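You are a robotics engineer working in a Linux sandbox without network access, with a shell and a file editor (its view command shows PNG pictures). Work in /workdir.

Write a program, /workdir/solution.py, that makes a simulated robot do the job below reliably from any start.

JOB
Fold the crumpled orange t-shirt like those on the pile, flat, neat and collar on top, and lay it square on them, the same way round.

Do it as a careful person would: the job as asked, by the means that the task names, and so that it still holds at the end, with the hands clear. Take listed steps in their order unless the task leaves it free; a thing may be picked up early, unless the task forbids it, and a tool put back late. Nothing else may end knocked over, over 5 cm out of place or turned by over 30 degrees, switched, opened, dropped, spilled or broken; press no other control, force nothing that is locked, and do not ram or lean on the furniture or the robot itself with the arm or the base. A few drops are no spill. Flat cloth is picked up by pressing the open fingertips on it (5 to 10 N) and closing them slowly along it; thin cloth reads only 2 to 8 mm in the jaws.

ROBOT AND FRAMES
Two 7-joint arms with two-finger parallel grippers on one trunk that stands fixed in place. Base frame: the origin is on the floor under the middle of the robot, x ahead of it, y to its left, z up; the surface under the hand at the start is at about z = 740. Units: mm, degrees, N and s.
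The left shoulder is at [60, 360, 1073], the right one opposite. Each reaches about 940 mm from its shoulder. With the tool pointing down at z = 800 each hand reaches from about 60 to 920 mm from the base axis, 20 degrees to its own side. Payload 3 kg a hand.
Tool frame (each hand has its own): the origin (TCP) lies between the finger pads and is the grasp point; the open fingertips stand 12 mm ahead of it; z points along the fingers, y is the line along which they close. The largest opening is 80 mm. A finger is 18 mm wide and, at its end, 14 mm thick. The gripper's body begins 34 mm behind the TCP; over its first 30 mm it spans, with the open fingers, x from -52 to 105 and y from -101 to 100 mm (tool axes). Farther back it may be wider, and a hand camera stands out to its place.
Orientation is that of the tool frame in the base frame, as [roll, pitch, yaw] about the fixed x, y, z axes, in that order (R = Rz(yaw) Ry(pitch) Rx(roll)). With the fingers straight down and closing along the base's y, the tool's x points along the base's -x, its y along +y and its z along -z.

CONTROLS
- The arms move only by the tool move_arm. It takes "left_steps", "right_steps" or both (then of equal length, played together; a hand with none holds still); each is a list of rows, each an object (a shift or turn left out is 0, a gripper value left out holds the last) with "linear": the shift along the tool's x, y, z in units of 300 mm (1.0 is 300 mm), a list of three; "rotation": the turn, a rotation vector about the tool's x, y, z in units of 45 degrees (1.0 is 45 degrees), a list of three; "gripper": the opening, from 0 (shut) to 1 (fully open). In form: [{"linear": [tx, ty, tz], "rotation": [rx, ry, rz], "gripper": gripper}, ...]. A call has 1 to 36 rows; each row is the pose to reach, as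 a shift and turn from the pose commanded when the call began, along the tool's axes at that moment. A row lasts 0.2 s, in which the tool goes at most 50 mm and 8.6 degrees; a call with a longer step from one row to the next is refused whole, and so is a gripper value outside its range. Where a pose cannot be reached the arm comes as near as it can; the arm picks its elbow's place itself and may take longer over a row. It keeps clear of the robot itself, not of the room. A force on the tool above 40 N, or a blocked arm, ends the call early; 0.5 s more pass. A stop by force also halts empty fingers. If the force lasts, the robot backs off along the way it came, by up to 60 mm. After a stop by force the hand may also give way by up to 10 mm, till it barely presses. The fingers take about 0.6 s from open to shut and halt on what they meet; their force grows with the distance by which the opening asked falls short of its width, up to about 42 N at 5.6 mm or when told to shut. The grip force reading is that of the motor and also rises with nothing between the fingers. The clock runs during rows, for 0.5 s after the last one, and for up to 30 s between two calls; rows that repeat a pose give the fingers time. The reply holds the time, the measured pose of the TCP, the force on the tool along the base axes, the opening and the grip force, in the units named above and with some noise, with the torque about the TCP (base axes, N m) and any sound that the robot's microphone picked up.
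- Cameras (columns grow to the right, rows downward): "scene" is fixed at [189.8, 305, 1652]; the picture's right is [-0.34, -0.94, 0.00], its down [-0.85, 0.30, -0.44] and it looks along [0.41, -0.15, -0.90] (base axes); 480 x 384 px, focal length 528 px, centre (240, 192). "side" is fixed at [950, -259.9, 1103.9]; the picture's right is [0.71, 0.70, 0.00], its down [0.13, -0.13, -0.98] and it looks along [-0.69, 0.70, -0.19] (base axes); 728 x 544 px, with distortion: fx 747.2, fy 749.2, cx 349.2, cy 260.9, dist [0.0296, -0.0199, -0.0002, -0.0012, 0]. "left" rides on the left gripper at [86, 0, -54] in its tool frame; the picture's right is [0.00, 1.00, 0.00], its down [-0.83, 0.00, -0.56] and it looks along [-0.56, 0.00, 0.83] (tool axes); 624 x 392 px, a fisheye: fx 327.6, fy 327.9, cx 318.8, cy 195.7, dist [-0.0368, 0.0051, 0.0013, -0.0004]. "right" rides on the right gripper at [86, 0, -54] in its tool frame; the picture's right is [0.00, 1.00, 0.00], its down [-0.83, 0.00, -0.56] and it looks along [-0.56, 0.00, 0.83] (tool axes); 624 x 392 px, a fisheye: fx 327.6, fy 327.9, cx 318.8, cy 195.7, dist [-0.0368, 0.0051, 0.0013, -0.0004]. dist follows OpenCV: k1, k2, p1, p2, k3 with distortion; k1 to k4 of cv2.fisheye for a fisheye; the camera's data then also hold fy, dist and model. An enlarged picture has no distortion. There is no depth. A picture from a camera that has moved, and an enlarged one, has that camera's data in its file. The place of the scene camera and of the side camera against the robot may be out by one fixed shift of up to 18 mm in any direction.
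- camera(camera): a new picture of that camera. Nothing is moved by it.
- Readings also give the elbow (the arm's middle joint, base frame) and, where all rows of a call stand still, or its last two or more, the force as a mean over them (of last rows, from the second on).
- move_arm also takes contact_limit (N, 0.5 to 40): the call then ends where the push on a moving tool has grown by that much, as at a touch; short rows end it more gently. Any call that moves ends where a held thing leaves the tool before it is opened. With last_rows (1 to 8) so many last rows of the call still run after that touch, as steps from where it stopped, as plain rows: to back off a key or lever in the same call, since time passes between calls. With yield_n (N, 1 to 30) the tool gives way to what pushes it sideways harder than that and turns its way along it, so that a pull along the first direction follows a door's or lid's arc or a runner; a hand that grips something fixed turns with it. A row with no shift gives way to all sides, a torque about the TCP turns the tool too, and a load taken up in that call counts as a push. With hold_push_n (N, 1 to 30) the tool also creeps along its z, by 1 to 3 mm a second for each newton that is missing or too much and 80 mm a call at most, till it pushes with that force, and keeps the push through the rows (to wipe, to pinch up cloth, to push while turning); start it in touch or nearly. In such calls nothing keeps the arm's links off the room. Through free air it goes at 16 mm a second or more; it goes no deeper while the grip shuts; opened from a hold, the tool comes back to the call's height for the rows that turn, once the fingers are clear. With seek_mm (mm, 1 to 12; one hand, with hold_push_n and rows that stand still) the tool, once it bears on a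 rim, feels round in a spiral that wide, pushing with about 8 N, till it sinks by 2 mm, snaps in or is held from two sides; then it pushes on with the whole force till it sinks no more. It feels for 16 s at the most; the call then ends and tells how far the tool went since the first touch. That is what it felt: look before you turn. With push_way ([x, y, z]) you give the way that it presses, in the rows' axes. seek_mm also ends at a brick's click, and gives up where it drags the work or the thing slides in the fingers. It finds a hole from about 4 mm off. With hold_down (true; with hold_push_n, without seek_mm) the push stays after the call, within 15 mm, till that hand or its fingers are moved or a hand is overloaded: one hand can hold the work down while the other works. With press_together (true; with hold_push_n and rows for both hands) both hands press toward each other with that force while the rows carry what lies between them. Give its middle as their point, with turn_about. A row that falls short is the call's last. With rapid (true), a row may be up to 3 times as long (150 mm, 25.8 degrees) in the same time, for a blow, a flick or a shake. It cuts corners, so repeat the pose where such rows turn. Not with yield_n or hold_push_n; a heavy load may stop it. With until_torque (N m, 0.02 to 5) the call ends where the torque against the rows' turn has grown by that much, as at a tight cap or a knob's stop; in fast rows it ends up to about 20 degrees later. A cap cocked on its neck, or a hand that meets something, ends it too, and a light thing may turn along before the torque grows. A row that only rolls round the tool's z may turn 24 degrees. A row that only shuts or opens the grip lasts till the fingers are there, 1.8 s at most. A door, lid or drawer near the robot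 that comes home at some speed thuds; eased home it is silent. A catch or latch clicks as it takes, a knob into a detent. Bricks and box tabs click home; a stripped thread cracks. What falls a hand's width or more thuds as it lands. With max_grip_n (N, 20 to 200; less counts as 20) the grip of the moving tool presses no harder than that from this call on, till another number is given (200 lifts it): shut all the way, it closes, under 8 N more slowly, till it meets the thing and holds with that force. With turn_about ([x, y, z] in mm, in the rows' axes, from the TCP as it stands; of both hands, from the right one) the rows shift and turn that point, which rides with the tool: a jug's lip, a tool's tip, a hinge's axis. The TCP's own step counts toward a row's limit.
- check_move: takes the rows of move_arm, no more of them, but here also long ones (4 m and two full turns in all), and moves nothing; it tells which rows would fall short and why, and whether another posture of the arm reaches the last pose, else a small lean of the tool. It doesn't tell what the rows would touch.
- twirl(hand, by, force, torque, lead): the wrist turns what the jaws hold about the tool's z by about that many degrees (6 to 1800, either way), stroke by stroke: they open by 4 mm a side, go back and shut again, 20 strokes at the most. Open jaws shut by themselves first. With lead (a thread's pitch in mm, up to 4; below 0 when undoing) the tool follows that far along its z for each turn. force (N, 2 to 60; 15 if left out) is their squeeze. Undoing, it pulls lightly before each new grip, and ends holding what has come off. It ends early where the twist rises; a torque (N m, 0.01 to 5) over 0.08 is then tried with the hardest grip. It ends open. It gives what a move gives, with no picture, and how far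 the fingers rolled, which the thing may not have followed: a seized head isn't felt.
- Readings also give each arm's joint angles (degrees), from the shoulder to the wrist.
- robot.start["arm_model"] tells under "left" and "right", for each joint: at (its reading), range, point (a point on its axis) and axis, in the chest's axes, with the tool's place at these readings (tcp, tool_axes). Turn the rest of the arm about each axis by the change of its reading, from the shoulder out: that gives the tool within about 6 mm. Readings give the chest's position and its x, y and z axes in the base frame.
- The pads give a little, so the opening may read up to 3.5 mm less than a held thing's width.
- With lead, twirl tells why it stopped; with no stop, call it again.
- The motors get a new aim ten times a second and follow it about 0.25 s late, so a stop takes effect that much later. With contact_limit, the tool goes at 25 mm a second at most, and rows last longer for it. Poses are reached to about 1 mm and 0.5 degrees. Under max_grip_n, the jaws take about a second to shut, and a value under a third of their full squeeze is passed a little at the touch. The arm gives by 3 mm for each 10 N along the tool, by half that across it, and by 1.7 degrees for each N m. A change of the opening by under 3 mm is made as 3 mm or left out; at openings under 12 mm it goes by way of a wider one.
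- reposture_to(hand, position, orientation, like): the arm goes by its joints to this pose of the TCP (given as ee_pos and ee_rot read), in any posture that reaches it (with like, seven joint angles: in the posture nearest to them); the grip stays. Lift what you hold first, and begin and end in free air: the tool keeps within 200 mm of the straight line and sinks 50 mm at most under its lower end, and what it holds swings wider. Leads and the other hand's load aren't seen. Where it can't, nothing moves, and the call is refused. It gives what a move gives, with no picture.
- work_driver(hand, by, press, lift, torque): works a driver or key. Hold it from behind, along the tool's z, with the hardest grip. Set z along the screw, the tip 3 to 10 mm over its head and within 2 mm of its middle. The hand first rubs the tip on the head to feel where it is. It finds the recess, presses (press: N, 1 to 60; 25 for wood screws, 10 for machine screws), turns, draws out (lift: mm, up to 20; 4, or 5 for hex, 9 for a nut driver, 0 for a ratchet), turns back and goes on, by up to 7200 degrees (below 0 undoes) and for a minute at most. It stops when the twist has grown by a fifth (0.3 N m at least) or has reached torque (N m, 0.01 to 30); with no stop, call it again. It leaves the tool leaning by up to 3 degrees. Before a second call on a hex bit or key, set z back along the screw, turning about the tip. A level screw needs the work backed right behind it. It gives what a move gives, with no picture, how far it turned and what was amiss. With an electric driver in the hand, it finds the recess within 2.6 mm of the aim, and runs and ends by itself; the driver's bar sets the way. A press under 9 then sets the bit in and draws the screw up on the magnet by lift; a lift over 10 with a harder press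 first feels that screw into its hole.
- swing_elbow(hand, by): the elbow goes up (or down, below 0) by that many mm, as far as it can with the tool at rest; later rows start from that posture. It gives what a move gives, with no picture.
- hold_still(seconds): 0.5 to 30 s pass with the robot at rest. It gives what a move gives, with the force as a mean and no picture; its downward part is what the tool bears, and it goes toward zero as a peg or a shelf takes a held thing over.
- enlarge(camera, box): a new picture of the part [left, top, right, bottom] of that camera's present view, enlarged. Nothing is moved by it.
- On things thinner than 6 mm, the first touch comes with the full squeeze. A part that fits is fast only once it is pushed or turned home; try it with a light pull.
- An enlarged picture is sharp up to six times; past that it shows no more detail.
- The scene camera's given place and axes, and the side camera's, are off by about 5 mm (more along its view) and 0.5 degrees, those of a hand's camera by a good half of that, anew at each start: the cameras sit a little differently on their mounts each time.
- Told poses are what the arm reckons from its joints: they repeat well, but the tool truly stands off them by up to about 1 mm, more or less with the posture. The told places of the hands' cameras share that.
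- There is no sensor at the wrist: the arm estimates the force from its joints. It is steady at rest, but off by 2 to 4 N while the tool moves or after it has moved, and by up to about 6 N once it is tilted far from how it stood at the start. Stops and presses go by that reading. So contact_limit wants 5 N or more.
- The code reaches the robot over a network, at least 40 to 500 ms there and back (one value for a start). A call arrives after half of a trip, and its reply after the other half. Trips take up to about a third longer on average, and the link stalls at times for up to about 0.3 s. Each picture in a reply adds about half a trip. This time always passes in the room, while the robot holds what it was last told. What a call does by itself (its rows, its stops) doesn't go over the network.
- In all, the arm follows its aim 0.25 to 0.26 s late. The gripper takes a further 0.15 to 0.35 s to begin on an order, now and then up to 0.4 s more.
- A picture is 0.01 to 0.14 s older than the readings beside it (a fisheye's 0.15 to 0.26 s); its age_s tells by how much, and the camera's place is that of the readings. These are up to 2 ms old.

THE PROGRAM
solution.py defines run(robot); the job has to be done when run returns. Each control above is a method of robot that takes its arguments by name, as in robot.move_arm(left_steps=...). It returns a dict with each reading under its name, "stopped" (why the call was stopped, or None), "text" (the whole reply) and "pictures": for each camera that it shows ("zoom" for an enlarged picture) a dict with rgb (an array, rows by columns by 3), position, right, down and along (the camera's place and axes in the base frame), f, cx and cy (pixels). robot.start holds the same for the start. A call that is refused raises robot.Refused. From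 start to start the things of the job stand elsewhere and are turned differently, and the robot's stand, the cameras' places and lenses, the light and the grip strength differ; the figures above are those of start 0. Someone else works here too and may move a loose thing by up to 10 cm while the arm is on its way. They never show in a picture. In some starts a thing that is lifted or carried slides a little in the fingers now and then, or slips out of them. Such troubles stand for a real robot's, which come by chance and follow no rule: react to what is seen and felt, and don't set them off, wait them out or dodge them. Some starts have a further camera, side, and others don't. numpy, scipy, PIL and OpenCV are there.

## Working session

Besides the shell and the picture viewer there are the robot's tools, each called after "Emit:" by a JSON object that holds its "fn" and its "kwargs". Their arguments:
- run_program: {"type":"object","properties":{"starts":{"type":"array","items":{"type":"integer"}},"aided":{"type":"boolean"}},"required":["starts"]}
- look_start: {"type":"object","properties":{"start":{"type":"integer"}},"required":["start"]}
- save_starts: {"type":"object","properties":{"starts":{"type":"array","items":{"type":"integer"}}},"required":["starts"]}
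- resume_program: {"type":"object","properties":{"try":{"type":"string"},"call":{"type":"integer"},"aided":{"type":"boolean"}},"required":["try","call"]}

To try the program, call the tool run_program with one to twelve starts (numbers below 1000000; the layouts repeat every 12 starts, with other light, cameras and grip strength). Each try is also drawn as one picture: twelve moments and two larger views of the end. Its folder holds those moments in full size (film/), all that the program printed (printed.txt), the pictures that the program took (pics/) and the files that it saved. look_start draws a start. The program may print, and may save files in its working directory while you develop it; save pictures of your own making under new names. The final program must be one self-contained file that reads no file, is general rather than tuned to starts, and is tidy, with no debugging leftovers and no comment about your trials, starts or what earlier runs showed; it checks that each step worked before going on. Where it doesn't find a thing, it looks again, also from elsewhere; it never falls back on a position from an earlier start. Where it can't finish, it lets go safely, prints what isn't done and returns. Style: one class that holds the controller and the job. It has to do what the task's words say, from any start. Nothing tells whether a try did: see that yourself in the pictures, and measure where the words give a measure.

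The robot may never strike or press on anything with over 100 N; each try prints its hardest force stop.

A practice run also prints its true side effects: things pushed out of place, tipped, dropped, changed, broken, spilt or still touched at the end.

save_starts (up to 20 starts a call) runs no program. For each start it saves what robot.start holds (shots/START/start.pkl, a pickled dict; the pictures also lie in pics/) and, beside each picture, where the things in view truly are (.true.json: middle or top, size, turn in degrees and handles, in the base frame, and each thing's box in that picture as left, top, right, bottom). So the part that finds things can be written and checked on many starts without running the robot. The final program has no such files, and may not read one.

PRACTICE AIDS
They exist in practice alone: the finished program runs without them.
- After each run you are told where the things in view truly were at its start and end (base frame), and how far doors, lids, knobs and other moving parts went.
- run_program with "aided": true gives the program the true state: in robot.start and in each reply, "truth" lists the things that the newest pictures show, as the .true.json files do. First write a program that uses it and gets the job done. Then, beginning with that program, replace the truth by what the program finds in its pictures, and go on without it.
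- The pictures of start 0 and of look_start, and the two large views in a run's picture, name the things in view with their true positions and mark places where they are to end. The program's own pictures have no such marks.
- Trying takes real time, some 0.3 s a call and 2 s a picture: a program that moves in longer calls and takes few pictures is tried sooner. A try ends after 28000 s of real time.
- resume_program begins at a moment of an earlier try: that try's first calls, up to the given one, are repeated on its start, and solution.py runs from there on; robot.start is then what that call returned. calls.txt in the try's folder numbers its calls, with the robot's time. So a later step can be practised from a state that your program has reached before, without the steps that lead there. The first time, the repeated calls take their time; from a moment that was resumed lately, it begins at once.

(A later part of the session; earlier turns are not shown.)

```bash
cd /workdir && cat main.py tmp/dev.py > solution.py && wc -l main.py && sed -n 1,420p main.py
```

```text
1073 main.py
"""Fold a crumpled orange t-shirt and lay it on the pile of folded ones."""
import re

import cv2
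import numpy as np
from scipy.spatial.transform import Rotation

HANDS = ("left", "right")

# The robot (mm, degrees).
SHOULDER = {"left": np.array([60.0, 360.0, 1073.0]), "right": np.array([60.0, -360.0, 1073.0])}
UPPER_ARM, FOREARM, WRIST_OFFSET, TOOL_LENGTH = 327.0, 393.0, 88.0, 207.6
WRIST_RANGE = (270.0, 708.0)
YAW_RANGE = {"left": np.array([-200.0, 110.0]), "right": np.array([-110.0, 200.0])}
FINGERTIP = 12.0
FINGERS_DOWN = Rotation.from_matrix(np.diag([-1.0, 1.0, -1.0]))
TABLE_Z = 740.0

# The map of the table.
CELL = 2.0
MAP_X, MAP_Y = np.meshgrid(np.arange(1200.0, 150.0, -CELL), np.arange(1050.0, -1050.0, -CELL), indexing="ij")

# The shirt.
HALF_WIDTH, LENGTH, SLEEVE = 240.0, 670.0, 125.0
COLLAR = [(-34, 140), (-17, 92), (0, 76), (-12, 55), (-20, 20), (-20, -20), (-12, -55), (0, -76), (-17, -92), (-34, -140)]
FLANK = [(-34, -140), (-60, -212), (-172, -368), (-292, -292), (-278, -243), (-400, -243)]
SLEEVE_TIP = 360.0

# The folds.
PINCH = 44.0
SIDE_SPAN, CREASE_SPAN = 600.0, 618.0
WIDTH_AT_CHEST, WIDTH_AT_HEM = 278.0, 264.0
HEM_BITE, PACKET_BITE, INSET = 40.0, 53.0, 29.0

# The pile, measured from its middle toward the collar.
PILE_HEIGHT, HANGING = 39.0, 75.0
LANDING, PRINT_AT, PRINT_TO_GRIP = 38.0, 15.0, 128.0
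MOST_STEPS, MOST_FLIPS = 24, 8


class Setback(Exception):
    """A step did not work."""


def unit(degrees):
    return np.array([np.cos(np.radians(degrees)), np.sin(np.radians(degrees))])


def heading(vector):
    return np.degrees(np.arctan2(vector[1], vector[0]))


def nearest_turn(angle, to, period=360.0):
    return to + (angle - to + period / 2) % period - period / 2


def middling(values):
    values = values[np.isfinite(values)]
    return np.median(values) if len(values) else np.nan


def place(xy, height, yaw, lean=(0.0, 0.0)):
    """A hand pose: fingertips `height` over the table at xy, turned by yaw, leaning by degrees along x and y."""
    return np.array([xy[0], xy[1], TABLE_Z + FINGERTIP + height, yaw, lean[0], lean[1]], float)


def raised(pose, up):
    return pose + [0, 0, up, 0, 0, 0]


def cells(points):
    points = np.asarray(points, float)
    return np.round(np.stack([MAP_Y[0, 0] - points[..., 1], MAP_X[0, 0] - points[..., 0]], -1) / CELL).astype(np.int32)


def sample(grid, points):
    at = cells(points)
    return grid[np.clip(at[..., 1], 0, grid.shape[0] - 1), np.clip(at[..., 0], 0, grid.shape[1] - 1)]


def points_of(mask):
    return np.stack([MAP_X[mask], MAP_Y[mask]], -1)


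def area_of(mask):
    return np.count_nonzero(mask) * CELL ** 2


def outline_of(mask):
    contours = cv2.findContours(mask.astype(np.uint8), cv2.RETR_EXTERNAL, cv2.CHAIN_APPROX_NONE)[0]
    column, row = max(contours, key=cv2.contourArea)[:, 0].T
    return np.stack([MAP_X[row, column], MAP_Y[row, column]], -1)


def dotted(corners, step):
    corners = np.asarray(corners, float)
    way = np.concatenate([[0], np.cumsum(np.linalg.norm(np.diff(corners, axis=0), axis=1))])
    return np.column_stack([np.interp(np.arange(0, way[-1], step), way, column) for column in corners.T])


def disc(radius):
    size = 2 * int(round(radius / CELL)) + 1
    return cv2.getStructuringElement(cv2.MORPH_ELLIPSE, (size, size))


def blobs(mask, least_area=8000.0):
    """The connected parts of a mask with their holes filled, largest first."""
    mask = cv2.morphologyEx(mask.astype(np.uint8), cv2.MORPH_OPEN, disc(2))
    contours = cv2.findContours(mask, cv2.RETR_EXTERNAL, cv2.CHAIN_APPROX_NONE)[0]
    return [cv2.drawContours(np.zeros_like(mask), [c], 0, 1, -1) > 0
            for c in sorted(contours, key=cv2.contourArea, reverse=True) if cv2.contourArea(c) * CELL ** 2 > least_area]


class Frame:
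    """Coordinates on the table: s along a heading (hem to collar), w to the left of it."""

    def __init__(self, origin, angle):
        self.origin, self.angle = np.asarray(origin, float), angle
        self.axes = np.array([unit(angle), unit(angle + 90)])

    def at(self, s, w):
        return self.origin + np.stack(np.broadcast_arrays(s, w), -1) @ self.axes

    def of(self, points):
        return ((np.asarray(points) - self.origin) @ self.axes.T).T

    def of_map(self):
        return self.of(np.dstack([MAP_X.T, MAP_Y.T]))


class ShirtFolder:
    def __init__(self, robot):
        self.robot = robot
        self.state = robot.start
        self.aim = {hand: self.measured(hand, 0.0) for hand in HANDS}
        self.holding = set()
        self.face_down, self.flips, self.smoothed = False, 0, False
        self.pile = self.pile_home = None
        self.right_edge = -np.inf

    def note(self, *what):
        pass

    # ---------------------------------------------------------------- motion

    def measured(self, hand, yaw_near):
        turn = Rotation.from_euler("xyz", self.state[hand + "_ee_rot"], degrees=True)
        fingers = turn.apply([0, 0, 1])
        lean = np.degrees(np.arccos(np.clip(-fingers[2], -1, 1))) * unit(heading(fingers))
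        yaw = (self.attitude(0.0, lean).inv() * turn).as_rotvec(degrees=True)[2]
        return np.array([*self.state[hand + "_ee_pos"], nearest_turn(-yaw, yaw_near), *lean])

    @staticmethod
    def attitude(yaw, lean):
        tilt = Rotation.from_rotvec([lean[1], -lean[0], 0.0], degrees=True)
        return tilt * Rotation.from_euler("z", yaw, degrees=True) * FINGERS_DOWN

    def wrist_miss(self, hand, position, leans):
        """For each lean, how far the wrist is out of its range, or so near that the elbow backs out past the table's end."""
        size = np.radians(np.linalg.norm(leans, axis=1))
        fingers = np.column_stack([np.radians(leans) * np.sinc(size / np.pi)[:, None], -np.cos(size)])
        flange = position - SHOULDER[hand] - TOOL_LENGTH * fingers
        across = flange - np.sum(flange * fingers, axis=1, keepdims=True) * fingers
        x, y, z = (flange - WRIST_OFFSET * across / np.linalg.norm(across, axis=1, keepdims=True)).T
        reach = np.sqrt(x ** 2 + y ** 2 + z ** 2)
        due = np.clip(reach, *WRIST_RANGE)
        rise = np.arcsin(z / reach) + np.arccos((UPPER_ARM ** 2 + due ** 2 - FOREARM ** 2) / (2 * UPPER_ARM * due))
        elbow_y = SHOULDER[hand][1] + UPPER_ARM * np.cos(rise) * y / np.hypot(x, y)
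        return np.abs(reach - due) + np.maximum(self.right_edge - 55 - elbow_y, 0)

    def reaching(self, hand, pose):
        """The pose with the least extra lean that brings the wrist into its range, and by how much it still misses."""
        azimuth = heading(pose[:3] - SHOULDER[hand])
        extra = np.arange(-50.0, 90.0, 0.25)
        leans = pose[4:] + extra[:, None] * unit(azimuth)
        miss = self.wrist_miss(hand, pose[:3], leans)
        best = np.argmin(miss + 0.2 * np.abs(extra))
        return np.array([*pose[:3], np.clip(pose[3], *(azimuth + YAW_RANGE[hand])), *leans[best]]), miss[best]

    def seated(self, hand, pose, most_turn=60):
        """The pose brought into reach by turning it and leaning it about its closing line, or None."""
        turn, extra = (grid.ravel() for grid in np.meshgrid(np.arange(-most_turn, most_turn + 1, 3), np.arange(-36, 37)))
        across = unit(pose[3] + turn).T
        leans = np.linalg.norm(pose[4:]) * unit(heading(pose[4:]) + turn).T + extra[:, None] * across
        lean = np.sum(leans * across, axis=1)
        aside = np.abs(extra * (across @ unit(heading(pose[:3] - SHOULDER[hand]) + 90)))
        # Past these leans the camera or the gripper's body meets the table.
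        possible = (self.wrist_miss(hand, pose[:3], leans) < 0.5) & (-36 <= lean) & (lean <= 22)
        best = np.argmin(np.where(possible, np.abs(turn) + 0.5 * np.abs(extra) + 4 * np.maximum(aside - 5, 0), np.inf))
        return np.array([*pose[:3], pose[3] + turn[best], *leans[best]]) if possible.any() else None

    def farthest_x(self, hand, y, height):
        return next((x for x in np.arange(1000.0, 400.0, -10.0) if self.reaching(hand, place((x, y), height, 0))[1] < 0.5), 400.0)

    def move(self, ways, speed=48.0, ease=1, opening=None, **options):
        """Take the hands through their lists of poses, in step with each other."""
        ways = {hand: np.vstack([self.aim[hand], way]) for hand, way in ways.items()}
        legs = len(next(iter(ways.values()))) - 1

        def along(hand, times):
            way = ways[hand]
            poses = np.column_stack([np.interp(times, np.arange(legs + 1), column) for column in way.T])
            return np.array([self.reaching(hand, pose)[0] for pose in poses])

        fine = np.linspace(0, legs, 16 * legs + 1)
        cost = np.full(len(fine) - 1, 1e-3)
        for hand in ways:
            step = np.diff(along(hand, fine), axis=0)
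            cost = np.maximum.reduce([cost, np.linalg.norm(step[:, :3], axis=1) / speed, np.linalg.norm(step[:, 3:], axis=1) / 7.5])
        total = np.concatenate([[0], np.cumsum(cost)])
        if ease > 1:
            marks = np.linspace(0, total[-1], int(np.ceil(total[-1])) + 1)
            marks = np.convolve(np.pad(marks, ease - 1, mode="edge"), np.ones(ease) / ease, "valid")[1:]
        else:
            marks = np.concatenate([np.linspace(a, b, int(np.ceil(b - a)) + 1)[1:] for a, b in zip(total[:-1:16], total[16::16])])
        return self.play({hand: along(hand, np.interp(marks, total, fine)) for hand in ways}, opening, **options)

    def play(self, rows, opening=None, jolts=0, **options):
        """Run the rows; so many times, they go on after a passing jolt or a halt near the other arm."""
        rows = {hand: np.vstack([self.aim[hand], poses]) for hand, poses in rows.items()}
        steps = [np.diff(poses, axis=0) for poses in rows.values()]
        parts = np.max([np.maximum(np.linalg.norm(d[:, :3], axis=1) / 49.5, np.linalg.norm(d[:, 3:], axis=1) / 8.2) for d in steps], axis=0)
        times = np.concatenate([i + np.arange(1, n + 1) / n for i, n in enumerate(np.floor(parts).astype(int) + 1)])
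        rows = {hand: np.column_stack([np.interp(times, np.arange(len(poses)), c) for c in poses.T]) for hand, poses in rows.items()}
        openings = np.broadcast_to(opening, len(parts))[np.ceil(times).astype(int) - 1]
        first = 0
        while first < len(times):
            going = "right" in rows and np.linalg.norm(rows["right"][-1, :3] - self.aim["right"][:3]) > 105
            last = first + (3 if going and not self.tuck_elbow() else 36)
            steps = {hand + "_steps": [self.row(hand, *row) for row in zip(poses[first:last], openings[first:])] for hand, poses in rows.items()}
            self.state = self.robot.move_arm(**steps, **options)
            short = False
            for hand, poses in rows.items():
                goal = poses[first:last][-1]
                here = self.measured(hand, (goal[3] + self.aim[hand][3]) / 2)
                miss = np.linalg.norm(here[:3] - goal[:3])
                astray = miss > 7 or np.linalg.norm(here[3:] - goal[3:]) > 3 or "hand out of reach" in self.state["text"]
                self.aim[hand] = here if astray or self.state["stopped"] else goal
                short |= miss > 15
            self.note("move")
            for hand in self.holding:
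                if self.state[hand + "_opening"] < 0.8:
                    raise Setback("the shirt slipped from the %s hand" % hand)
            jolt = re.search(r"row (\d+).*(passed its limit|(meet|near) the other arm)", self.state["text"])
            if jolt and jolts and max(np.linalg.norm(self.state[hand + "_contact_force"]) for hand in rows) < 14:
                rest = min(first + int(jolt[1]), len(times)) - 1
                return self.play({hand: poses[rest:] for hand, poses in rows.items()}, openings[rest:], jolts - 1, **options)
            if short or self.state["stopped"]:
                return False
            first = last
        return True

    def tuck_elbow(self):
        """Raise the right elbow if it has dodged out to the side, where it could meet the room; tells whether it is up."""
        def out():
            flange = self.aim["right"][:2] - TOOL_LENGTH * np.radians(self.aim["right"][4:])
            shoulder = SHOULDER["right"][:2]
            return (self.state["right_elbow"][:2] - shoulder) @ unit(heading(flange - shoulder) - 90) > 45
        if out():
            self.state = self.robot.swing_elbow(hand="right", by=300)
            self.note("swing")
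            self.note("move")
        return not out()

    def row(self, hand, pose, opening):
        start = self.aim[hand]
        back = self.attitude(start[3], start[4:]).inv()
        row = {"linear": (back.apply(pose[:3] - start[:3]) / 300).tolist(),
               "rotation": ((back * self.attitude(pose[3], pose[4:])).as_rotvec(degrees=True) / 45).tolist()}
        if opening is not None:
            row["gripper"] = float(opening) / 80
        return row

    def shifted(self, hand, xy=(0.0, 0.0), up=0.0):
        return self.aim[hand] + [xy[0], xy[1], up, 0, 0, 0]

    def carry(self, ways, speed=48.0, ease=1):
        if not self.move(ways, speed, ease, jolts=2):
            raise Setback("an arm could not follow its way")

    @staticmethod
    def aside(hand, pose):
        """The pose from which a hand slips in under the other arm; elsewhere, the pose itself."""
        other = SHOULDER[hand][:2] * [1, -1]
        return pose - [0, np.sign(other[1]) * 1.5 * max(400 - np.linalg.norm(pose[:2] - other), 0), 0, 0, 0, 0]

    def rise(self, hands, height):
        low = [hand for hand in hands if self.aim[hand][2] < TABLE_Z + height]
        if low:
            self.move({hand: [self.shifted(hand, up=TABLE_Z + height - self.aim[hand][2])] for hand in low})

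    def travel(self, poses, opening):
        """Take empty hands through free air to their poses, and leave their elbows upright."""
        self.rise(poses, 70)
        self.move({hand: [self.aside(hand, self.aim[hand]), self.aside(hand, pose), pose] for hand, pose in poses.items()}, ease=2, opening=opening)
        for hand, pose in poses.items():
            pose = self.reaching(hand, pose)[0]
            if abs(self.twist(hand)) > 25 or np.linalg.norm(self.aim[hand] - pose) > 10:
                side, azimuth = (1 if hand == "right" else -1), heading(pose[:3] - SHOULDER[hand])
                self.reposture(hand, pose, [side * azimuth, 20, 0, 100, 0, 60, side * (azimuth - pose[3])])

    def twist(self, hand):
        return self.state[hand + "_joint angles"][2]

    def twist_right_arm(self, twist):
        """Twist the upper arm, with the hand at rest."""
        change = twist - self.twist("right")
        self.reposture("right", self.aim["right"], np.add(self.state["right_joint angles"], [-change, 0, change, 0, 0, 0, 0]).tolist())

    def reposture(self, hand, pose, like):
        orientation = self.attitude(pose[3], pose[4:]).as_euler("xyz", degrees=True)
        try:
            self.state = self.robot.reposture_to(hand=hand, position=pose[:3].tolist(), orientation=orientation.tolist(), like=like)
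        except self.robot.Refused as no:
            self.note("refused", str(no))
            return
        self.aim[hand] = self.measured(hand, pose[3])
        self.note("move")

    def press(self, poses, opening, thickness, force, scooping):
        """Set the open fingertips on the cloth that lies at these poses, with about that force."""
        poses = {hand: self.seated(hand, pose) for hand, pose in poses.items()}
        if any(pose is None for pose in poses.values()):
            raise Setback("the shirt lies out of reach")
        self.travel({hand: raised(pose, thickness + 60) for hand, pose in poses.items()}, opening)
        for hand, pose in poses.items():
            self.check_in_place(hand, pose)
            if scooping:
                pose[:2] = self.over_corner(hand, opening)
        self.carry({hand: [raised(pose, thickness)] for hand, pose in poses.items()}, 30)
        free = set(poses)
        for _ in range(4):
            arrived = self.move({hand: [raised(poses[hand], 0.4)] for hand in free}, speed=2.5, contact_limit=8)
            free = {hand for hand in free if not arrived and hand not in (self.state["stopped"] or "")}
            if not free:
                break
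        else:
            raise Setback("a hand could not get down to the shirt")
        rows = {hand: self.shifted(hand, up=self.state[hand + "_ee_pos"][2] - 0.3 * force - self.aim[hand][2]) for hand in poses}
        for hand in poses if scooping else ():
            # While the inner finger bears on the cloth, the outer one dips to just above the table.
            tips = Rotation.from_euler("xyz", self.state[hand + "_ee_rot"], degrees=True).apply(
                [[x, y * (opening / 2 + 14), FINGERTIP] for x in (-9, 9) for y in (-1, 1)])
            gap = self.state[hand + "_ee_pos"][2] + tips[tips[:, :2] @ self.closing(hand) < 0, 2].min() - TABLE_Z
            dip = np.clip((gap - 2.2) / (opening + 14), -0.03, 0.18)
            self.note("dip", hand, gap)
            rows[hand] += [0, 0, 0.3 * force * (gap < 1.2) - dip * opening / 2, 0, *np.degrees(dip) * self.closing(hand)]
        self.play({hand: [row] for hand, row in rows.items()})

    def closing(self, hand):
        """The way along the hand's closing line that leads into the shirt."""
        line = unit(self.aim[hand][3] + 90)
        return line * np.sign(line @ (self.middle - self.aim[hand][:2]))

    def pinch(self, grips, opening=PINCH, thickness=12.0, force=9.0, least=1.0, sweep=0.0):
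        """Gather the cloth between the fingers; a hand that catches too little tries again farther in."""
        for _ in range(3):
            self.press(grips, opening, thickness, force, sweep > 0)
            if sweep:
                shifts = sweep * (opening / 2 - 4) * np.array([0, 0.1, 0.3, 0.5, 0.7, 0.9, 1])
                self.play({hand: [self.shifted(hand, shift * self.closing(hand)) for shift in shifts] for hand in grips},
                          opening * np.array([0.85, 0.7, 0.55, 0.4, 0.28, 0, 0]), jolts=1)
            else:
                self.play({hand: [self.aim[hand]] for hand in grips}, opening / 2)
            self.play({hand: [self.aim[hand]] for hand in grips}, 0.0, jolts=2)
            self.holding |= {hand for hand in grips if self.state[hand + "_opening"] >= least}
            grips = {hand: pose + [*14 * unit(heading(self.middle - pose[:2])), 0, 0, 0, 0]
                     for hand, pose in grips.items() if hand not in self.holding}
            if not grips:
                return
            self.move({hand: [self.shifted(hand, up=4)] for hand in grips})
            self.let_go(grips)
        raise Setback("a hand could not catch the cloth")

    def let_go(self, hands, sweep=(0.0, 0.0), opening=40.0):
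        """Open the hands, sweep the gathered cloth flat and rise."""
        self.holding -= set(hands)
        self.play({hand: [self.aim[hand]] for hand in hands}, opening)
        ways = {}
        for hand in hands:
            # The sweep ends where the hand would have to lean its body into the cloth.
            for part in np.linspace(sweep, (0, 0), 9):
                if np.linalg.norm(self.reaching(hand, self.shifted(hand, part))[0][4:] - self.aim[hand][4:]) < 9:
                    break
            ways[hand] = [self.shifted(hand, part), self.shifted(hand, 1.3 * part, 80)]
        self.move(ways, speed=25)

    def put_down(self):
        """Set down on the table whatever is still held, and lift the empty hands clear."""
        held, self.holding = self.holding, set()
        self.rise(HANDS, 170)
        if held:
            shift = self.work + [30, LENGTH / 2] - np.mean([self.aim[hand][:2] for hand in HANDS], axis=0)
            self.move({hand: [self.shifted(hand, shift)] for hand in HANDS}, 30)
            self.move({hand: [self.shifted(hand, (-60, 0), TABLE_Z + 100 - self.aim[hand][2])] for hand in held}, 30)
            self.let_go(held)

    # ---------------------------------------------------------------- seeing

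    @staticmethod
    def laid_flat(picture, height):
        rays = np.dstack([MAP_X, MAP_Y, np.full_like(MAP_X, TABLE_Z + height)]).astype(np.float32) - np.float32(picture["position"])
        x, y, z = (rays @ np.float32(picture[axis]) for axis in ("right", "down", "along"))
        radius = np.hypot(x, y) + 1e-6
        angle = np.arctan2(radius, z)
        scale = angle * np.polyval(np.float32([*picture["dist"][::-1], 1]), angle ** 2) / radius
        column = np.float32(picture["f"] * scale * x + picture["cx"] - 0.5)
        row = np.float32(picture["fy"] * scale * y + picture["cy"] - 0.5)
        rows, columns = picture["rgb"].shape[:2]
        seen = (column > 1) & (column < columns - 2) & (row > 1) & (row < rows - 2) & (angle < 1.05)
        # The open fingers hide the sides of the picture's lower part.
        seen &= (y < 0.27 * z) | ((np.abs(x) < 0.32 * z) & (y < 0.55 * z))
        return cv2.remap(picture["rgb"], column, row, cv2.INTER_LINEAR).astype(np.float32), seen * (rays[..., 2] ** 2 / np.sum(rays ** 2, axis=2)) ** 6

    def look(self, spots, height=6.0):
        """Look down with the hands' cameras at their spots (x, y); the result is a colour map of the table."""
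        self.travel({hand: place((x - 60, y), 540, 0, (-15, 0)) for hand, (x, y) in spots.items()}, 80)
        colour = self.glance(spots, height)
        self.cloth = self.orange(colour)
        return colour
```

```bash
cd /workdir && sed -n 420,860p main.py
```

```text
        return colour

    def glance(self, hands, height):
        self.pictures = [self.robot.camera(camera=hand)["pictures"][hand] for hand in hands]
        return self.merged(height)

    def merged(self, height):
        views = [self.laid_flat(picture, height) for picture in self.pictures]
        weight = sum(good for _, good in views)
        return sum(colour * good[..., None] for colour, good in views) / np.maximum(weight, 1e-9)[..., None]

    @staticmethod
    def orange(colour):
        return (colour[..., 0] - colour[..., 1]) / (colour.sum(axis=2) + 20) > 0.11

    def orange_share(self, hand, spot, radius, height, expected=False):
        """The share of the patch around a spot where the hand's camera sees cloth other than as expected."""
        colour = self.glance([hand], height)
        patch = (np.hypot(MAP_X - spot[0], MAP_Y - spot[1]) < radius) & colour.any(axis=2)
        share = np.count_nonzero(patch & (self.orange(colour) != expected)) / max(np.count_nonzero(patch), 1)
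        self.note("share", hand, 100 * share, int(patch.sum()))
        return share

    def check_in_place(self, hand, pose):
        if self.orange_share(hand, pose, 50, pose[2] - TABLE_Z - FINGERTIP + 6, self.cloth) > 0.35:
            raise Setback("the shirt is no longer where it was seen")

    def over_corner(self, hand, opening):
        """By the close view just taken, where the hand has the cloth's corner duly between its fingers."""
        frame = Frame(self.aim[hand][:2], heading(-self.closing(hand)))
        side = -np.sign(frame.of(self.middle)[1])
        cloth = self.orange(self.merged(7.0)) & (np.hypot(*frame.of_map()) < 60)
        s = middling(self.end(cloth, frame, [-9, 0, 9], 1)) - (opening / 2 - 9)
        w = middling(self.edge(cloth, frame, [-30, -25, -20], side)) - side * INSET
        self.note("bite", hand, s, w)
        return frame.at(*np.clip(np.nan_to_num([s, w]), -12, 12))

    def survey(self):
        """Find the table and the pile, from several places if need be."""
        middle = np.mean([self.aim[hand][1] for hand in HANDS])
        for x, y in ((510, middle), (620, middle + 50), (450, middle - 100), (450, middle + 200)):
            colour = self.look({"left": (x, y + 150), "right": (x, y - 350)}, 0.0)
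            if self.find_pile():
                return self.find_table(colour)
        raise Setback("the pile is not in view")

    def find_table(self, colour):
        cloth = np.any(blobs(self.orange(colour), 40000), axis=0).astype(np.uint8)
        grey = cv2.blur(colour.min(axis=2), (3, 3))
        bright = np.percentile(grey[(cv2.dilate(cloth, disc(60)) > cv2.dilate(cloth, disc(30)))], 60)
        top = (grey > 0.66 * bright) | (cv2.dilate(cloth, disc(12)) > 0)
        top = blobs(cv2.morphologyEx(top.astype(np.uint8), cv2.MORPH_OPEN, disc(10)))[0]
        self.near_edge = np.median(np.where(top, MAP_X, np.inf).min(axis=0)[top.any(axis=0)])
        front = top.any(axis=1) & (MAP_X[:, 0] < self.near_edge + 350)
        self.left_edge = np.median(np.where(top, MAP_Y, -np.inf).max(axis=1)[front])
        self.right_edge = np.median(np.where(top, MAP_Y, np.inf).min(axis=1)[front])
        self.note("table", self.near_edge, self.left_edge, self.right_edge)

    def find_pile(self):
        """Take the pile's place from the last look; tells whether it was seen whole."""
        found = []
        for mask in blobs(self.orange(self.merged(35.0)), 60000):
            frame, (length, width) = self.rectangle(mask, 0.0)
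            if 320 < length < 440 and 250 < width < 340 and area_of(mask) > 0.8 * length * width and abs(frame.angle) < 45:
                found.append((frame, (length, width), mask))
        if found:
            self.pile, self.pile_size, mask = min(found, key=lambda pile: pile[0].origin[1])
            self.pile_mask = cv2.dilate(mask.astype(np.uint8), disc(14)) > 0
            self.note("pile", self.pile.origin, self.pile.angle, np.array(self.pile_size))
        return bool(found)

    @staticmethod
    def rectangle(mask, angle_near):
        centre, (a, b), angle = cv2.minAreaRect(np.float32(outline_of(mask)))
        return Frame(centre, nearest_turn(angle if a > b else angle + 90, angle_near, 180.0)), (max(a, b), min(a, b))

    def shirt_in(self, colour):
        found = blobs(self.orange(colour) & ~self.pile_mask & (MAP_Y > self.right_edge))
        if not found:
            raise Setback("the shirt is not in view")
        self.note("map", colour, found[0])
        self.middle = points_of(found[0]).mean(axis=0)
        return found[0]

    def look_at_work(self, shift=(0.0, 0.0)):
        x, y = self.work + shift
        colour = self.look({"left": (x + 80, y + 500), "right": (x + 40, y)})
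        self.find_pile()
        mask = self.shirt_in(colour)
        self.face_down &= len(self.ink(colour, mask)) < 110
        return mask

    def look_at_pile(self, height):
        self.rise(HANDS, 240)
        return self.look({"left": (self.work[0] + 10, 380), "right": self.pile.origin + [30, 0]}, height)

    @staticmethod
    def ink(colour, mask):
        """The points of the print on the chest: unlike a wrinkle, it is both darker and paler than the cloth around it."""
        def dip(grid, blur, radius):
            grid = cv2.GaussianBlur(grid, (0, 0), blur)
            return 1 - grid / np.maximum(cv2.morphologyEx(grid, cv2.MORPH_CLOSE, disc(radius)), 0.01)
        tint = (colour[..., 0] - colour[..., 2]) / (colour.sum(axis=2) + 20)
        ink = (np.minimum(dip(colour[..., 0], 0.8, 14), dip(tint, 1.2, 20)) > 0.13) & (cv2.erode(mask.astype(np.uint8), disc(14)) > 0)
        groups = cv2.connectedComponents(cv2.dilate(ink.astype(np.uint8), disc(14)))[1]
        return points_of(ink & (groups == np.argmax(np.bincount(groups[ink], minlength=1))))

    @staticmethod
    def tips(mask):
        """The pointed ends of an outline, most prominent first."""
        outline, middle = outline_of(mask), points_of(mask).mean(axis=0)
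        kernel = disc(70).astype(np.float32)
        around = cv2.filter2D(mask.astype(np.float32), -1, kernel / kernel.sum())
        score = np.linalg.norm(outline - middle, axis=1) - 400 * sample(around, outline)
        found = []
        while len(found) < 4 and np.isfinite(score.max()):
            found.append(outline[np.argmax(score)])
            score[np.linalg.norm(outline - found[-1], axis=1) < 200] = -np.inf
        return found

    @staticmethod
    def inward(mask, tip, radius=50):
        cloth = points_of(mask)
        return heading(cloth[np.linalg.norm(cloth - tip, axis=1) < radius].mean(axis=0) - tip)

    @staticmethod
    def edge(mask, frame, s, side):
        """For each s, the outermost w of the cloth on that side (+1 or -1)."""
        w = side * np.arange(450.0, -450.0, -1.0)
        inside = sample(mask, frame.at(np.asarray(s, float)[:, None], w[None, :]))
        return np.where(inside.any(axis=1), w[inside.argmax(axis=1)], np.nan)

    @staticmethod
    def end(mask, frame, w, side):
        """For each w, the outermost s of the cloth at that end (+1 or -1)."""
        s = side * np.arange(900.0, -900.0, -1.0)
        inside = sample(mask, frame.at(s[None, :], np.asarray(w, float)[:, None]))
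        return np.where(inside.any(axis=1), s[inside.argmax(axis=1)], np.nan)

    @staticmethod
    def known(measure):
        if not np.all(np.isfinite(measure)):
            raise Setback("an edge of the shirt is missing")
        return measure

    def side(self, mask, frame, s, side):
        """The w of the cloth's edge on that side, around s."""
        return self.known(middling(self.edge(mask, frame, s + np.arange(-24.0, 25.0, 6.0), side)))

    @staticmethod
    def straight(s, w):
        s, w = s[np.isfinite(w)], w[np.isfinite(w)]
        if len(s) < 5:
            raise Setback("an edge of the shirt is missing")
        i, j = np.triu_indices(len(s), len(s) // 3)
        slope = np.median((w[j] - w[i]) / (s[j] - s[i]))
        return slope, np.median(w - slope * s)

    @staticmethod
    def innermost(mask, margin, direction):
        """The point farthest in that direction that has cloth all around it."""
        inner = points_of(cv2.erode(mask.astype(np.uint8), disc(margin)) > 0)
        if not len(inner):
            raise Setback("the shirt lies out of reach")
        return inner[np.argmax(inner @ unit(direction))]

    def chest_frame(self, mask):
        """The frame at the collar of a shirt that lies crosswise, and how well collar and far flank fit its outline."""
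        depth = sum(cv2.distanceTransform(side.astype(np.uint8), cv2.DIST_L2, 5) for side in (mask, ~mask)) * CELL - CELL / 2
        nearness = 1 / (1 + (depth / 6) ** 2)
        parts = dotted(COLLAR, 6), dotted(FLANK, 14)
        cloth = points_of(mask)
        top = cloth[:, 1].max()
        origins = np.stack(np.meshgrid(np.arange(cloth[:, 0].min(), cloth[:, 0].max(), 4), np.arange(top - 50, top + 30, 2)), -1).reshape(-1, 2)
        best = (0.0,)
        for angle in np.arange(66.0, 115.0, 1.5):
            fits = [sample(nearness, origins[:, None] + Frame((0, 0), angle).at(*part.T)).mean(axis=1) for part in parts]
            i = np.argmax(fits[0] + fits[1])
            if fits[0][i] + fits[1][i] > best[0]:
                best = fits[0][i] + fits[1][i], Frame(origins[i], angle), fits[0][i], fits[1][i]
        self.note("chest", best[1].origin, best[1].angle, 100 * best[2], 100 * best[3])
        return best[1:]

    def hem_frame(self, mask):
        """The frame at the far corner of the hem, how much of that corner is missing, and the hem's slant."""
        outline = outline_of(mask)
        frame = Frame(outline[np.argmax(outline @ unit(-50))], 90.0)
        for _ in range(2):
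            s, w = np.arange(30.0, 300.0, 10.0), np.arange(40.0, 220.0, 10.0)
            side, hem = self.straight(s, self.edge(mask, frame, s, -1)), self.straight(w, self.end(mask, frame, w, -1))
            frame = Frame(frame.at(np.polyval(hem, side[1]), side[1]), frame.angle + np.degrees(np.arctan(side[0])))
        missing = np.linalg.norm(outline - frame.origin, axis=1).min()
        self.note("hem", frame.origin, frame.angle, missing, np.degrees(hem[0]))
        return frame, missing, np.degrees(hem[0])

    @staticmethod
    def sleeve_tip(mask, chest):
        outline = outline_of(mask & (MAP_Y > chest.origin[1] - 330))
        return outline[np.argmax(outline @ unit(chest.angle - 80))]

    def packet_frame(self, mask):
        """The frame, length and width of the folded shirt, from the middle of its right end."""
        frame, size = self.rectangle(mask, 90.0)
        for _ in range(2):
            s = np.arange(40 - size[0] / 2, size[0] / 2 - 80, 10.0)
            near, far = (self.straight(s, self.edge(mask, frame, s, side)) for side in (1, -1))
            frame = Frame(frame.at(0, (near[1] + far[1]) / 2), frame.angle + np.degrees((near[0] + far[0]) / 2))
        w = np.arange(-100.0, 101.0, 10.0)
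        first, last = self.known((middling(self.end(mask, frame, w, -1)), np.fmax.reduce(self.end(mask, frame, w, 1))))
        self.note("packet", frame.at(first, 0), frame.angle, last - first, near[1] - far[1], np.degrees(near[0] - far[0]))
        return Frame(frame.at(first, 0), frame.angle), last - first, near[1] - far[1]

    # ---------------------------------------------------------------- the job

    def choose_workplace(self):
        """Where the middle of the hem is to lie: beside the pile, on the table and in reach of both hands."""
        self.pile_side = self.pile.origin[1] + self.pile_size[1] / 2
        x = max(self.near_edge + 150, 530.0)
        easy, utmost = (352 - np.sqrt(reach ** 2 - (x + 60) ** 2) for reach in (790, 875))
        y = min(max(easy, self.pile_side + 90), max(utmost, self.left_edge - LENGTH - 20))
        x_most = 60 + np.sqrt(818 ** 2 - min(y + 25 + 360, 818) ** 2) - 215
        self.work = np.array([max(self.near_edge + 150, min(x_most, x)), y])
        self.note("work", self.work)

    def spread_out(self, mask):
        self.return_pile()
        self.face_down, self.flips = False, 0
        self.turn_crosswise(self.shake_out(mask))

    def shake_out(self, mask):
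        """Lift the shirt by its two most pointed ends and draw it out on the table; the right hand keeps its hold."""
        right, left = sorted(self.tips(mask)[:2], key=lambda tip: tip[1])
        yaw = {"left": -90, "right": 90}
        grips = {}
        for hand, tip in (("left", left), ("right", right)):
            inward = self.inward(mask, tip)
            grips[hand] = place(tip + 22 * unit(inward), 0, nearest_turn(inward, yaw[hand], 180.0))
        self.pinch(grips, 32, 40, 6)
        y = np.clip(200.0, self.work[1] + 290, self.left_edge - 260)
        far = self.farthest_x("right", y - 225, 700) - 20

        def way(*stations):
            return {hand: [place((x, y + side * 215), height, yaw[hand]) for x, height in stations] for hand, side in (("left", 1), ("right", -1))}
        lift = way((far - 160, 600), (far - 60, 700), (far, 690))
        self.carry({hand: [self.shifted(hand, up=100), *lift[hand]] for hand in HANDS}, ease=6)
        self.note("snap")
        self.carry(way((far - 30, 635), (far - 230, 530), (340, 310)), ease=3)
        self.let_go(["left"])
        self.carry({"right": [self.shifted("right", (-20, -70), -50)]})
        return Frame((750 - LENGTH, y), 0.0)

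    def turn_crosswise(self, frame):
        """Take the shoulder on the held side as well, and lay the shirt along the table's edge."""
        colour = self.look({"left": frame.at(LENGTH - 120, -20)})
        mask = self.shirt_in(colour)
        self.face_down = len(self.ink(colour, mask)) < 110
        spot = self.innermost(mask & (np.hypot(MAP_X - SHOULDER["left"][0], MAP_Y - SHOULDER["left"][1]) < 845), 30, frame.angle - 42)
        self.note("shoulder", spot)
        self.pinch({"left": place(spot, 0, frame.angle)}, 50)
        self.turn_over(SIDE_SPAN, {"left": 440.0, "right": 380.0}, {"left": 90, "right": 90}, max(self.work[1] - 45, self.pile_side + 100))

    def turn_over(self, span, drops, yaw, hem_y, skew=0.0):
        """Lift the shirt by its side till it hangs by `drops` from the hands, and draw it out toward the robot."""
        ys = {"right": hem_y + 15, "left": hem_y + 15 + span}
        # The hem's corner has to land before the rest of the lower edge, or it is turned under.
        landing = {"left": [(80, SLEEVE + 60), (140, SLEEVE + 35), (100, SLEEVE - 5), (5, 24), (-45, -8)],
                   "right": [(60, SLEEVE + 30), (70, 100), (50, 60), (5, -3), (-45, -30)]}
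        ways = {}
        for hand, drop in drops.items():
            touch = self.work[0] + HALF_WIDTH + 15 + (skew if hand == "left" else -skew)
            home = touch - drop - 5
            low = np.interp(np.hypot(home - SHOULDER[hand][0], ys[hand] - SHOULDER[hand][1]), [200, 290], [70, 16])
            stations = [(touch + x, drop + height) for x, height in landing[hand]]
            stations += [(touch - 0.31 * drop, 0.81 * drop), (touch - 0.71 * drop, 0.47 * drop), (touch - 0.95 * drop, 0.17 * drop),
                         (home, low + 8), (max(home, 2 * self.near_edge - home), low)]
            ways[hand] = [place((min(x, self.farthest_x(hand, ys[hand], height) - 5), ys[hand]), height, yaw[hand]) for x, height in stations]
        self.carry({hand: [self.shifted(hand, up=60), raised((self.aim[hand] + way[0]) / 2, 130), *way[:2]] for hand, way in ways.items()}, 40, ease=6)
        self.note("snap")
        self.carry({hand: way[2:] for hand, way in ways.items()}, 32, ease=2)
        self.note("snap")
        self.let_go(HANDS, (-25, 0))
        self.face_down = not self.face_down

    def fold_near_side(self, mask):
        """Pinch the ends of the far crease and turn the shirt over: that side then lies folded, next to the robot."""
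        self.flips, self.smoothed = self.flips + 1, False
        chest, _, _ = self.chest_frame(mask)
        hem, _, _ = self.hem_frame(mask)
        fingers = np.array([-1, 0, 1]) * (PINCH / 2 + 7)
        shoulder = max(-152.0, self.side(mask, chest, -80, -1) + 12)
        flap = 12.0 if shoulder > -152 else HALF_WIDTH - 142
        spots = {"left": chest.at(self.known(np.fmin.reduce(self.end(mask, chest, fingers[int(flap < 30):] + shoulder, 1))) - 14, shoulder),
                 "right": hem.at(self.known(np.fmax.reduce(self.end(mask, hem, fingers[int(flap < 30):] + flap, -1))) + 22, flap)}
        line = spots["left"] - spots["right"]
        self.note("spots", spots["left"], spots["right"], np.linalg.norm(line))
        self.pinch({hand: place(spots[hand], 0, heading(line) + turn) for hand, turn in (("left", -180), ("right", 0))}, least=3.3)
        self.turn_over(CREASE_SPAN, {"left": 383.0, "right": 366.0}, {"left": -90, "right": 90}, self.work[1], 11.0)

    @staticmethod
    def arc(crease, way, length, height):
        """The poses that carry an edge over the crease's pose, along the unit vector `way`."""
        return [crease + [*way * length * along, height + length * up, 0, 0, 0]
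                for along, up in ((-0.75, 0.45), (-0.4, 0.72), (0, 0.82), (0.45, 0.68), (0.8, 0.35), (1, 0))]

    def lay_flaw(self, mask):
        """How far the shirt with one side folded is from its due shape; up to 1 is good."""
        chest, collar_fit, flank_fit = self.chest_frame(mask)
        hem, missing, slant = self.hem_frame(mask)
        flaws = [(1 - collar_fit) / 0.3, (1 - flank_fit) / 0.55, abs(self.side(mask, chest, -90, 1) - WIDTH_AT_CHEST / 2) / 11,
                 abs(self.side(mask, hem, 70, 1) - HALF_WIDTH - WIDTH_AT_HEM / 2) / 18, missing / 14, abs(slant) / 5,
                 self.sleeve_pleat(mask, chest) / 30]
        self.note("lay flaws", np.array(flaws))
        return max(flaws)

    def sleeve_pleat(self, mask, chest):
        return SLEEVE_TIP + chest.of(self.sleeve_tip(mask, chest))[1]

    def smooth_sleeve(self, mask):
        """Draw the far sleeve out to where it lies on a flat shirt."""
        self.smoothed = True
        chest, _, _ = self.chest_frame(mask)
        hem, _, _ = self.hem_frame(mask)
        body = Frame(chest.at(*COLLAR[2]), heading(chest.origin - hem.at(0, HALF_WIDTH)))
        tip, due = self.sleeve_tip(mask, chest), body.at(-168, 30 - SLEEVE_TIP - COLLAR[2][1])
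        self.note("sleeve", body.angle, body.of(tip), due)
        self.pinch({"left": place(tip + [-6, 16] @ body.axes, 0, body.angle - 132)})
        self.carry({"left": [self.shifted("left", up=10), self.shifted("left", due - self.aim["left"][:2], 16)]}, 16)
        self.let_go(["left"], -30 * body.axes[1])

    def fold_far_side(self, mask):
        """Take the far sleeve and the far corner of the hem, and lay them over the back."""
        chest, _, _ = self.chest_frame(mask)
        hem, _, _ = self.hem_frame(mask)
        at_chest = 0.7 * self.side(mask, chest, -90, 1) - 0.85 * WIDTH_AT_CHEST
        ends = [chest.at(-600, self.side(mask, chest, -600, 1) - WIDTH_AT_HEM), chest.at(-90, at_chest)]
        crease = Frame(ends[1], heading(ends[1] - ends[0]))
        edges = {"left": self.sleeve_tip(mask, chest) - 6 * crease.axes[0], "right": hem.at(22, 0)}
        bites = {"left": 38, "right": 30}
        pleats = {"left": np.clip(self.sleeve_pleat(mask, chest), 0, 30), "right": 0}
        self.note("spots", *crease.of(edges["left"]), *crease.of(edges["right"]), pleats["left"])
        # The sleeve stays flat only if the fingers close across its upper seam.
        self.pinch({hand: place(edges[hand] + (bites[hand] - PINCH / 2) * crease.axes[1], 0, crease.angle + turn)
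                    for hand, turn in (("left", -132), ("right", 0))})
        ways = {}
        for hand in HANDS:
            s, w = crease.of(edges[hand]) - [0, pleats[hand]]
            ways[hand] = np.array(self.arc(place(crease.at(s, 0), 0, 0), crease.axes[1], -w - bites[hand] - 2, 13))
            # A grip that is askew to the crease is mirrored by the fold.
            yaw = self.aim[hand][3]
            ways[hand][:, 3] = np.linspace(yaw, 2 * nearest_turn(crease.angle, yaw, 180.0) - yaw, len(ways[hand]))
        self.carry(ways, 28, ease=2)
        self.note("snap")
        self.let_go(HANDS, 45 * crease.axes[1])

    @staticmethod
    def abreast(frame, hand, s, w, height, tilt=0.0):
        """The pose of a hand at the folded shirt's end, tilted along s; one behind the other, the hands lean apart."""
        stretch, aloft = np.linalg.norm(frame.at(s, -abs(w)) - SHOULDER["left"][:2]), np.interp(height, [20, 90], [0, 1])
        if hand == "left":
            low, high = np.interp(stretch, [510, 590], [14, 0]), np.interp(stretch, [700, 780], [20, 0])
        else:
            low, high = -15, np.interp(stretch, [700, 780, 830], [-8, -15, -27])
        lean = tilt * frame.axes[0] + (low + aloft * (high - low)) * frame.axes[0, 1] * frame.axes[1]
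        return place(frame.at(s, w), height, frame.angle - (90 if hand == "right" else 270), lean)

    def corners(self, mask, frame, end):
        """Where each hand takes that end (+1 or -1) of the folded shirt, as (s, w) on its edge."""
        rough = self.known(middling(self.end(mask, frame, np.arange(-100.0, 101.0, 10.0), end)))
        found = {}
        for hand, side in (("left", -1), ("right", 1)):
            w = self.side(mask, frame, rough - end * 47, side) - side * INSET
            found[hand] = np.array([self.known(middling(self.end(mask, frame, w + np.arange(-8.0, 9.0, 4.0), end))), w])
        self.note("corners", *found.values())
        return found

    def strip_flaw(self, mask):
        """How far the shirt with both sides folded is from its due shape; up to 1 is good."""
        frame, length, _ = self.packet_frame(mask)
        chest, collar_fit, _ = self.chest_frame(mask)
        s = np.linspace(40, length - 48, 12)
        due = np.interp(s, [75, length - 90], [WIDTH_AT_HEM, WIDTH_AT_CHEST]) / 2
        bulge = self.known([side * self.edge(mask, frame, s, side) - due for side in (1, -1)])
        flaws = [(1 - collar_fit) / 0.35, abs(frame.of(chest.origin)[1]) / 16, np.abs(bulge).max() / 15]
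        self.note("strip flaws", np.array(flaws), np.int32(bulge).tolist())
        return max(flaws)

    def fold_in_half(self, mask):
        """Draw the strip along till both hands will reach its shoulders, and lay the hem on them."""
        frame, _, _ = self.packet_frame(mask)
        hem, shoulders = self.corners(mask, frame, -1), self.corners(mask, frame, 1)
        self.pinch({hand: self.abreast(frame, hand, s + HEM_BITE / 2 - 5, w, 0) for hand, (s, w) in hem.items()}, HEM_BITE + 10, 22, 6, 3.3, 0.5)
        askew = {hand: self.aim[hand][3] - self.abreast(frame, hand, 0, 0, 0)[3] for hand in HANDS}
        # Held square, the hem draws the strip straight.
        hem = {hand: (np.mean([s for s, _ in hem.values()]), frame.of(self.aim[hand][:2])[1]) for hand in HANDS}
        s, w = shoulders["right"]
        draw = next((draw for draw in range(15, 500, 5) if self.seated("right", self.abreast(frame, "right", s - draw - 8, w, 8, -7), 0) is not None), 500)
        pile = frame.of(self.pile.at(0, self.pile_size[1] / 2))[0]
        draw = min(draw, s - pile - 345)
        # Near the pile the hem is drawn upward, so that it stays clear of it.
        height = np.interp(pile - hem["right"][0] + draw, [-80, 0, 100, 260], [50, 100, 150, 230])
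        sag = np.interp(height, [50, 110, 150, 230], [4, 14, 32, 66])
        drawn = {hand: self.abreast(frame, hand, s + HEM_BITE + sag - draw, w, height) + [0, 0, 0, askew[hand], 0, 0] for hand, (s, w) in hem.items()}
        self.note("draw", draw, height, self.reaching("left", drawn["left"])[1])
        self.carry({hand: [(self.aim[hand] + drawn[hand]) / 2 + [*frame.axes[0] * (sag + draw / 2) / 2, 0.35 * height, 0, 0, 0], drawn[hand]] for hand in HANDS}, 25, ease=2)
        self.note("snap")
        length = np.mean([shoulders[hand][0] - hem[hand][0] for hand in HANDS]) / 2 - HEM_BITE - 12
        ways = {hand: np.array(self.arc(self.abreast(frame, hand, s + HEM_BITE + length - draw, w, 0), frame.axes[0], length, 20)[:4]) for hand, (s, w) in hem.items()}
        for hand, way in ways.items():
            way[:, 3] += askew[hand] * np.array([0.7, 0.3, 0, -0.4])
        self.carry({hand: way[int(height > 140):] for hand, way in ways.items()}, 28, ease=2)
        s, w = frame.of_map()
        window = (np.abs(s - shoulders["right"][0] + draw) < 110) & (np.abs(w) < 220)
        shoulders = self.corners(self.shirt_in(self.glance(HANDS, 6.0) * window[..., None]), frame, 1)
        aside = np.mean([shoulders[hand][1] - 1.04 * hem[hand][1] for hand in HANDS])
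        self.carry({hand: [self.abreast(frame, hand, s - HEM_BITE - short, 1.04 * hem[hand][1] + aside, height) - [0, 0, 0, askew[hand], 0, 0]
                           for short, height in ((55, 110), (10, 40), (2, 19))] for hand, (s, _) in shoulders.items()}, 25, ease=2)
        self.note("snap")
        self.let_go(HANDS, 48 * frame.axes[0])

    def push_pile(self, aside, most_lean):
        """Push the pile to the left (or, below 0, to the right) with both fingertips on its lowest shirt."""
        side = np.sign(aside)
        reach = self.pile_size[1] / 2 + 15

        def pose(push, height, lean):
            return place(self.pile.at(10, side * (push - reach)), height, self.pile.angle + 89, lean * self.pile.axes[1])
        # On the way back the lean keeps the gripper's body off the shirt that has been laid on top.
        leans = range(-most_lean if side < 0 else 0, 0)
        lean = next((lean for lean in leans if np.allclose(self.reaching("right", pose(-35, 6, lean))[0], pose(-35, 6, lean))), 0)
        height = 3 + most_lean / 10
        self.travel({"right": pose(-30, 150, lean)}, 80)
        self.carry({"right": [pose(-25, height, lean)]}, 30, ease=2)
        self.move({"right": [pose(abs(aside), height, lean)]}, 14, ease=3)
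        self.note("snap")
        self.pile = Frame(self.pile.at(0, self.pile.of(self.aim["right"][:2])[1] + side * reach), self.pile.angle)
        back = -35 * side * self.pile.axes[1]
        self.move({"right": [self.shifted("right", back, 8), self.shifted("right", 1.4 * back, 150)]}, 30)

    def bring_pile(self, goal):
        for most_lean in (30, 20, 20, 30, 20, 12):
            if abs(self.pile.of(goal)[1]) > 20:
```

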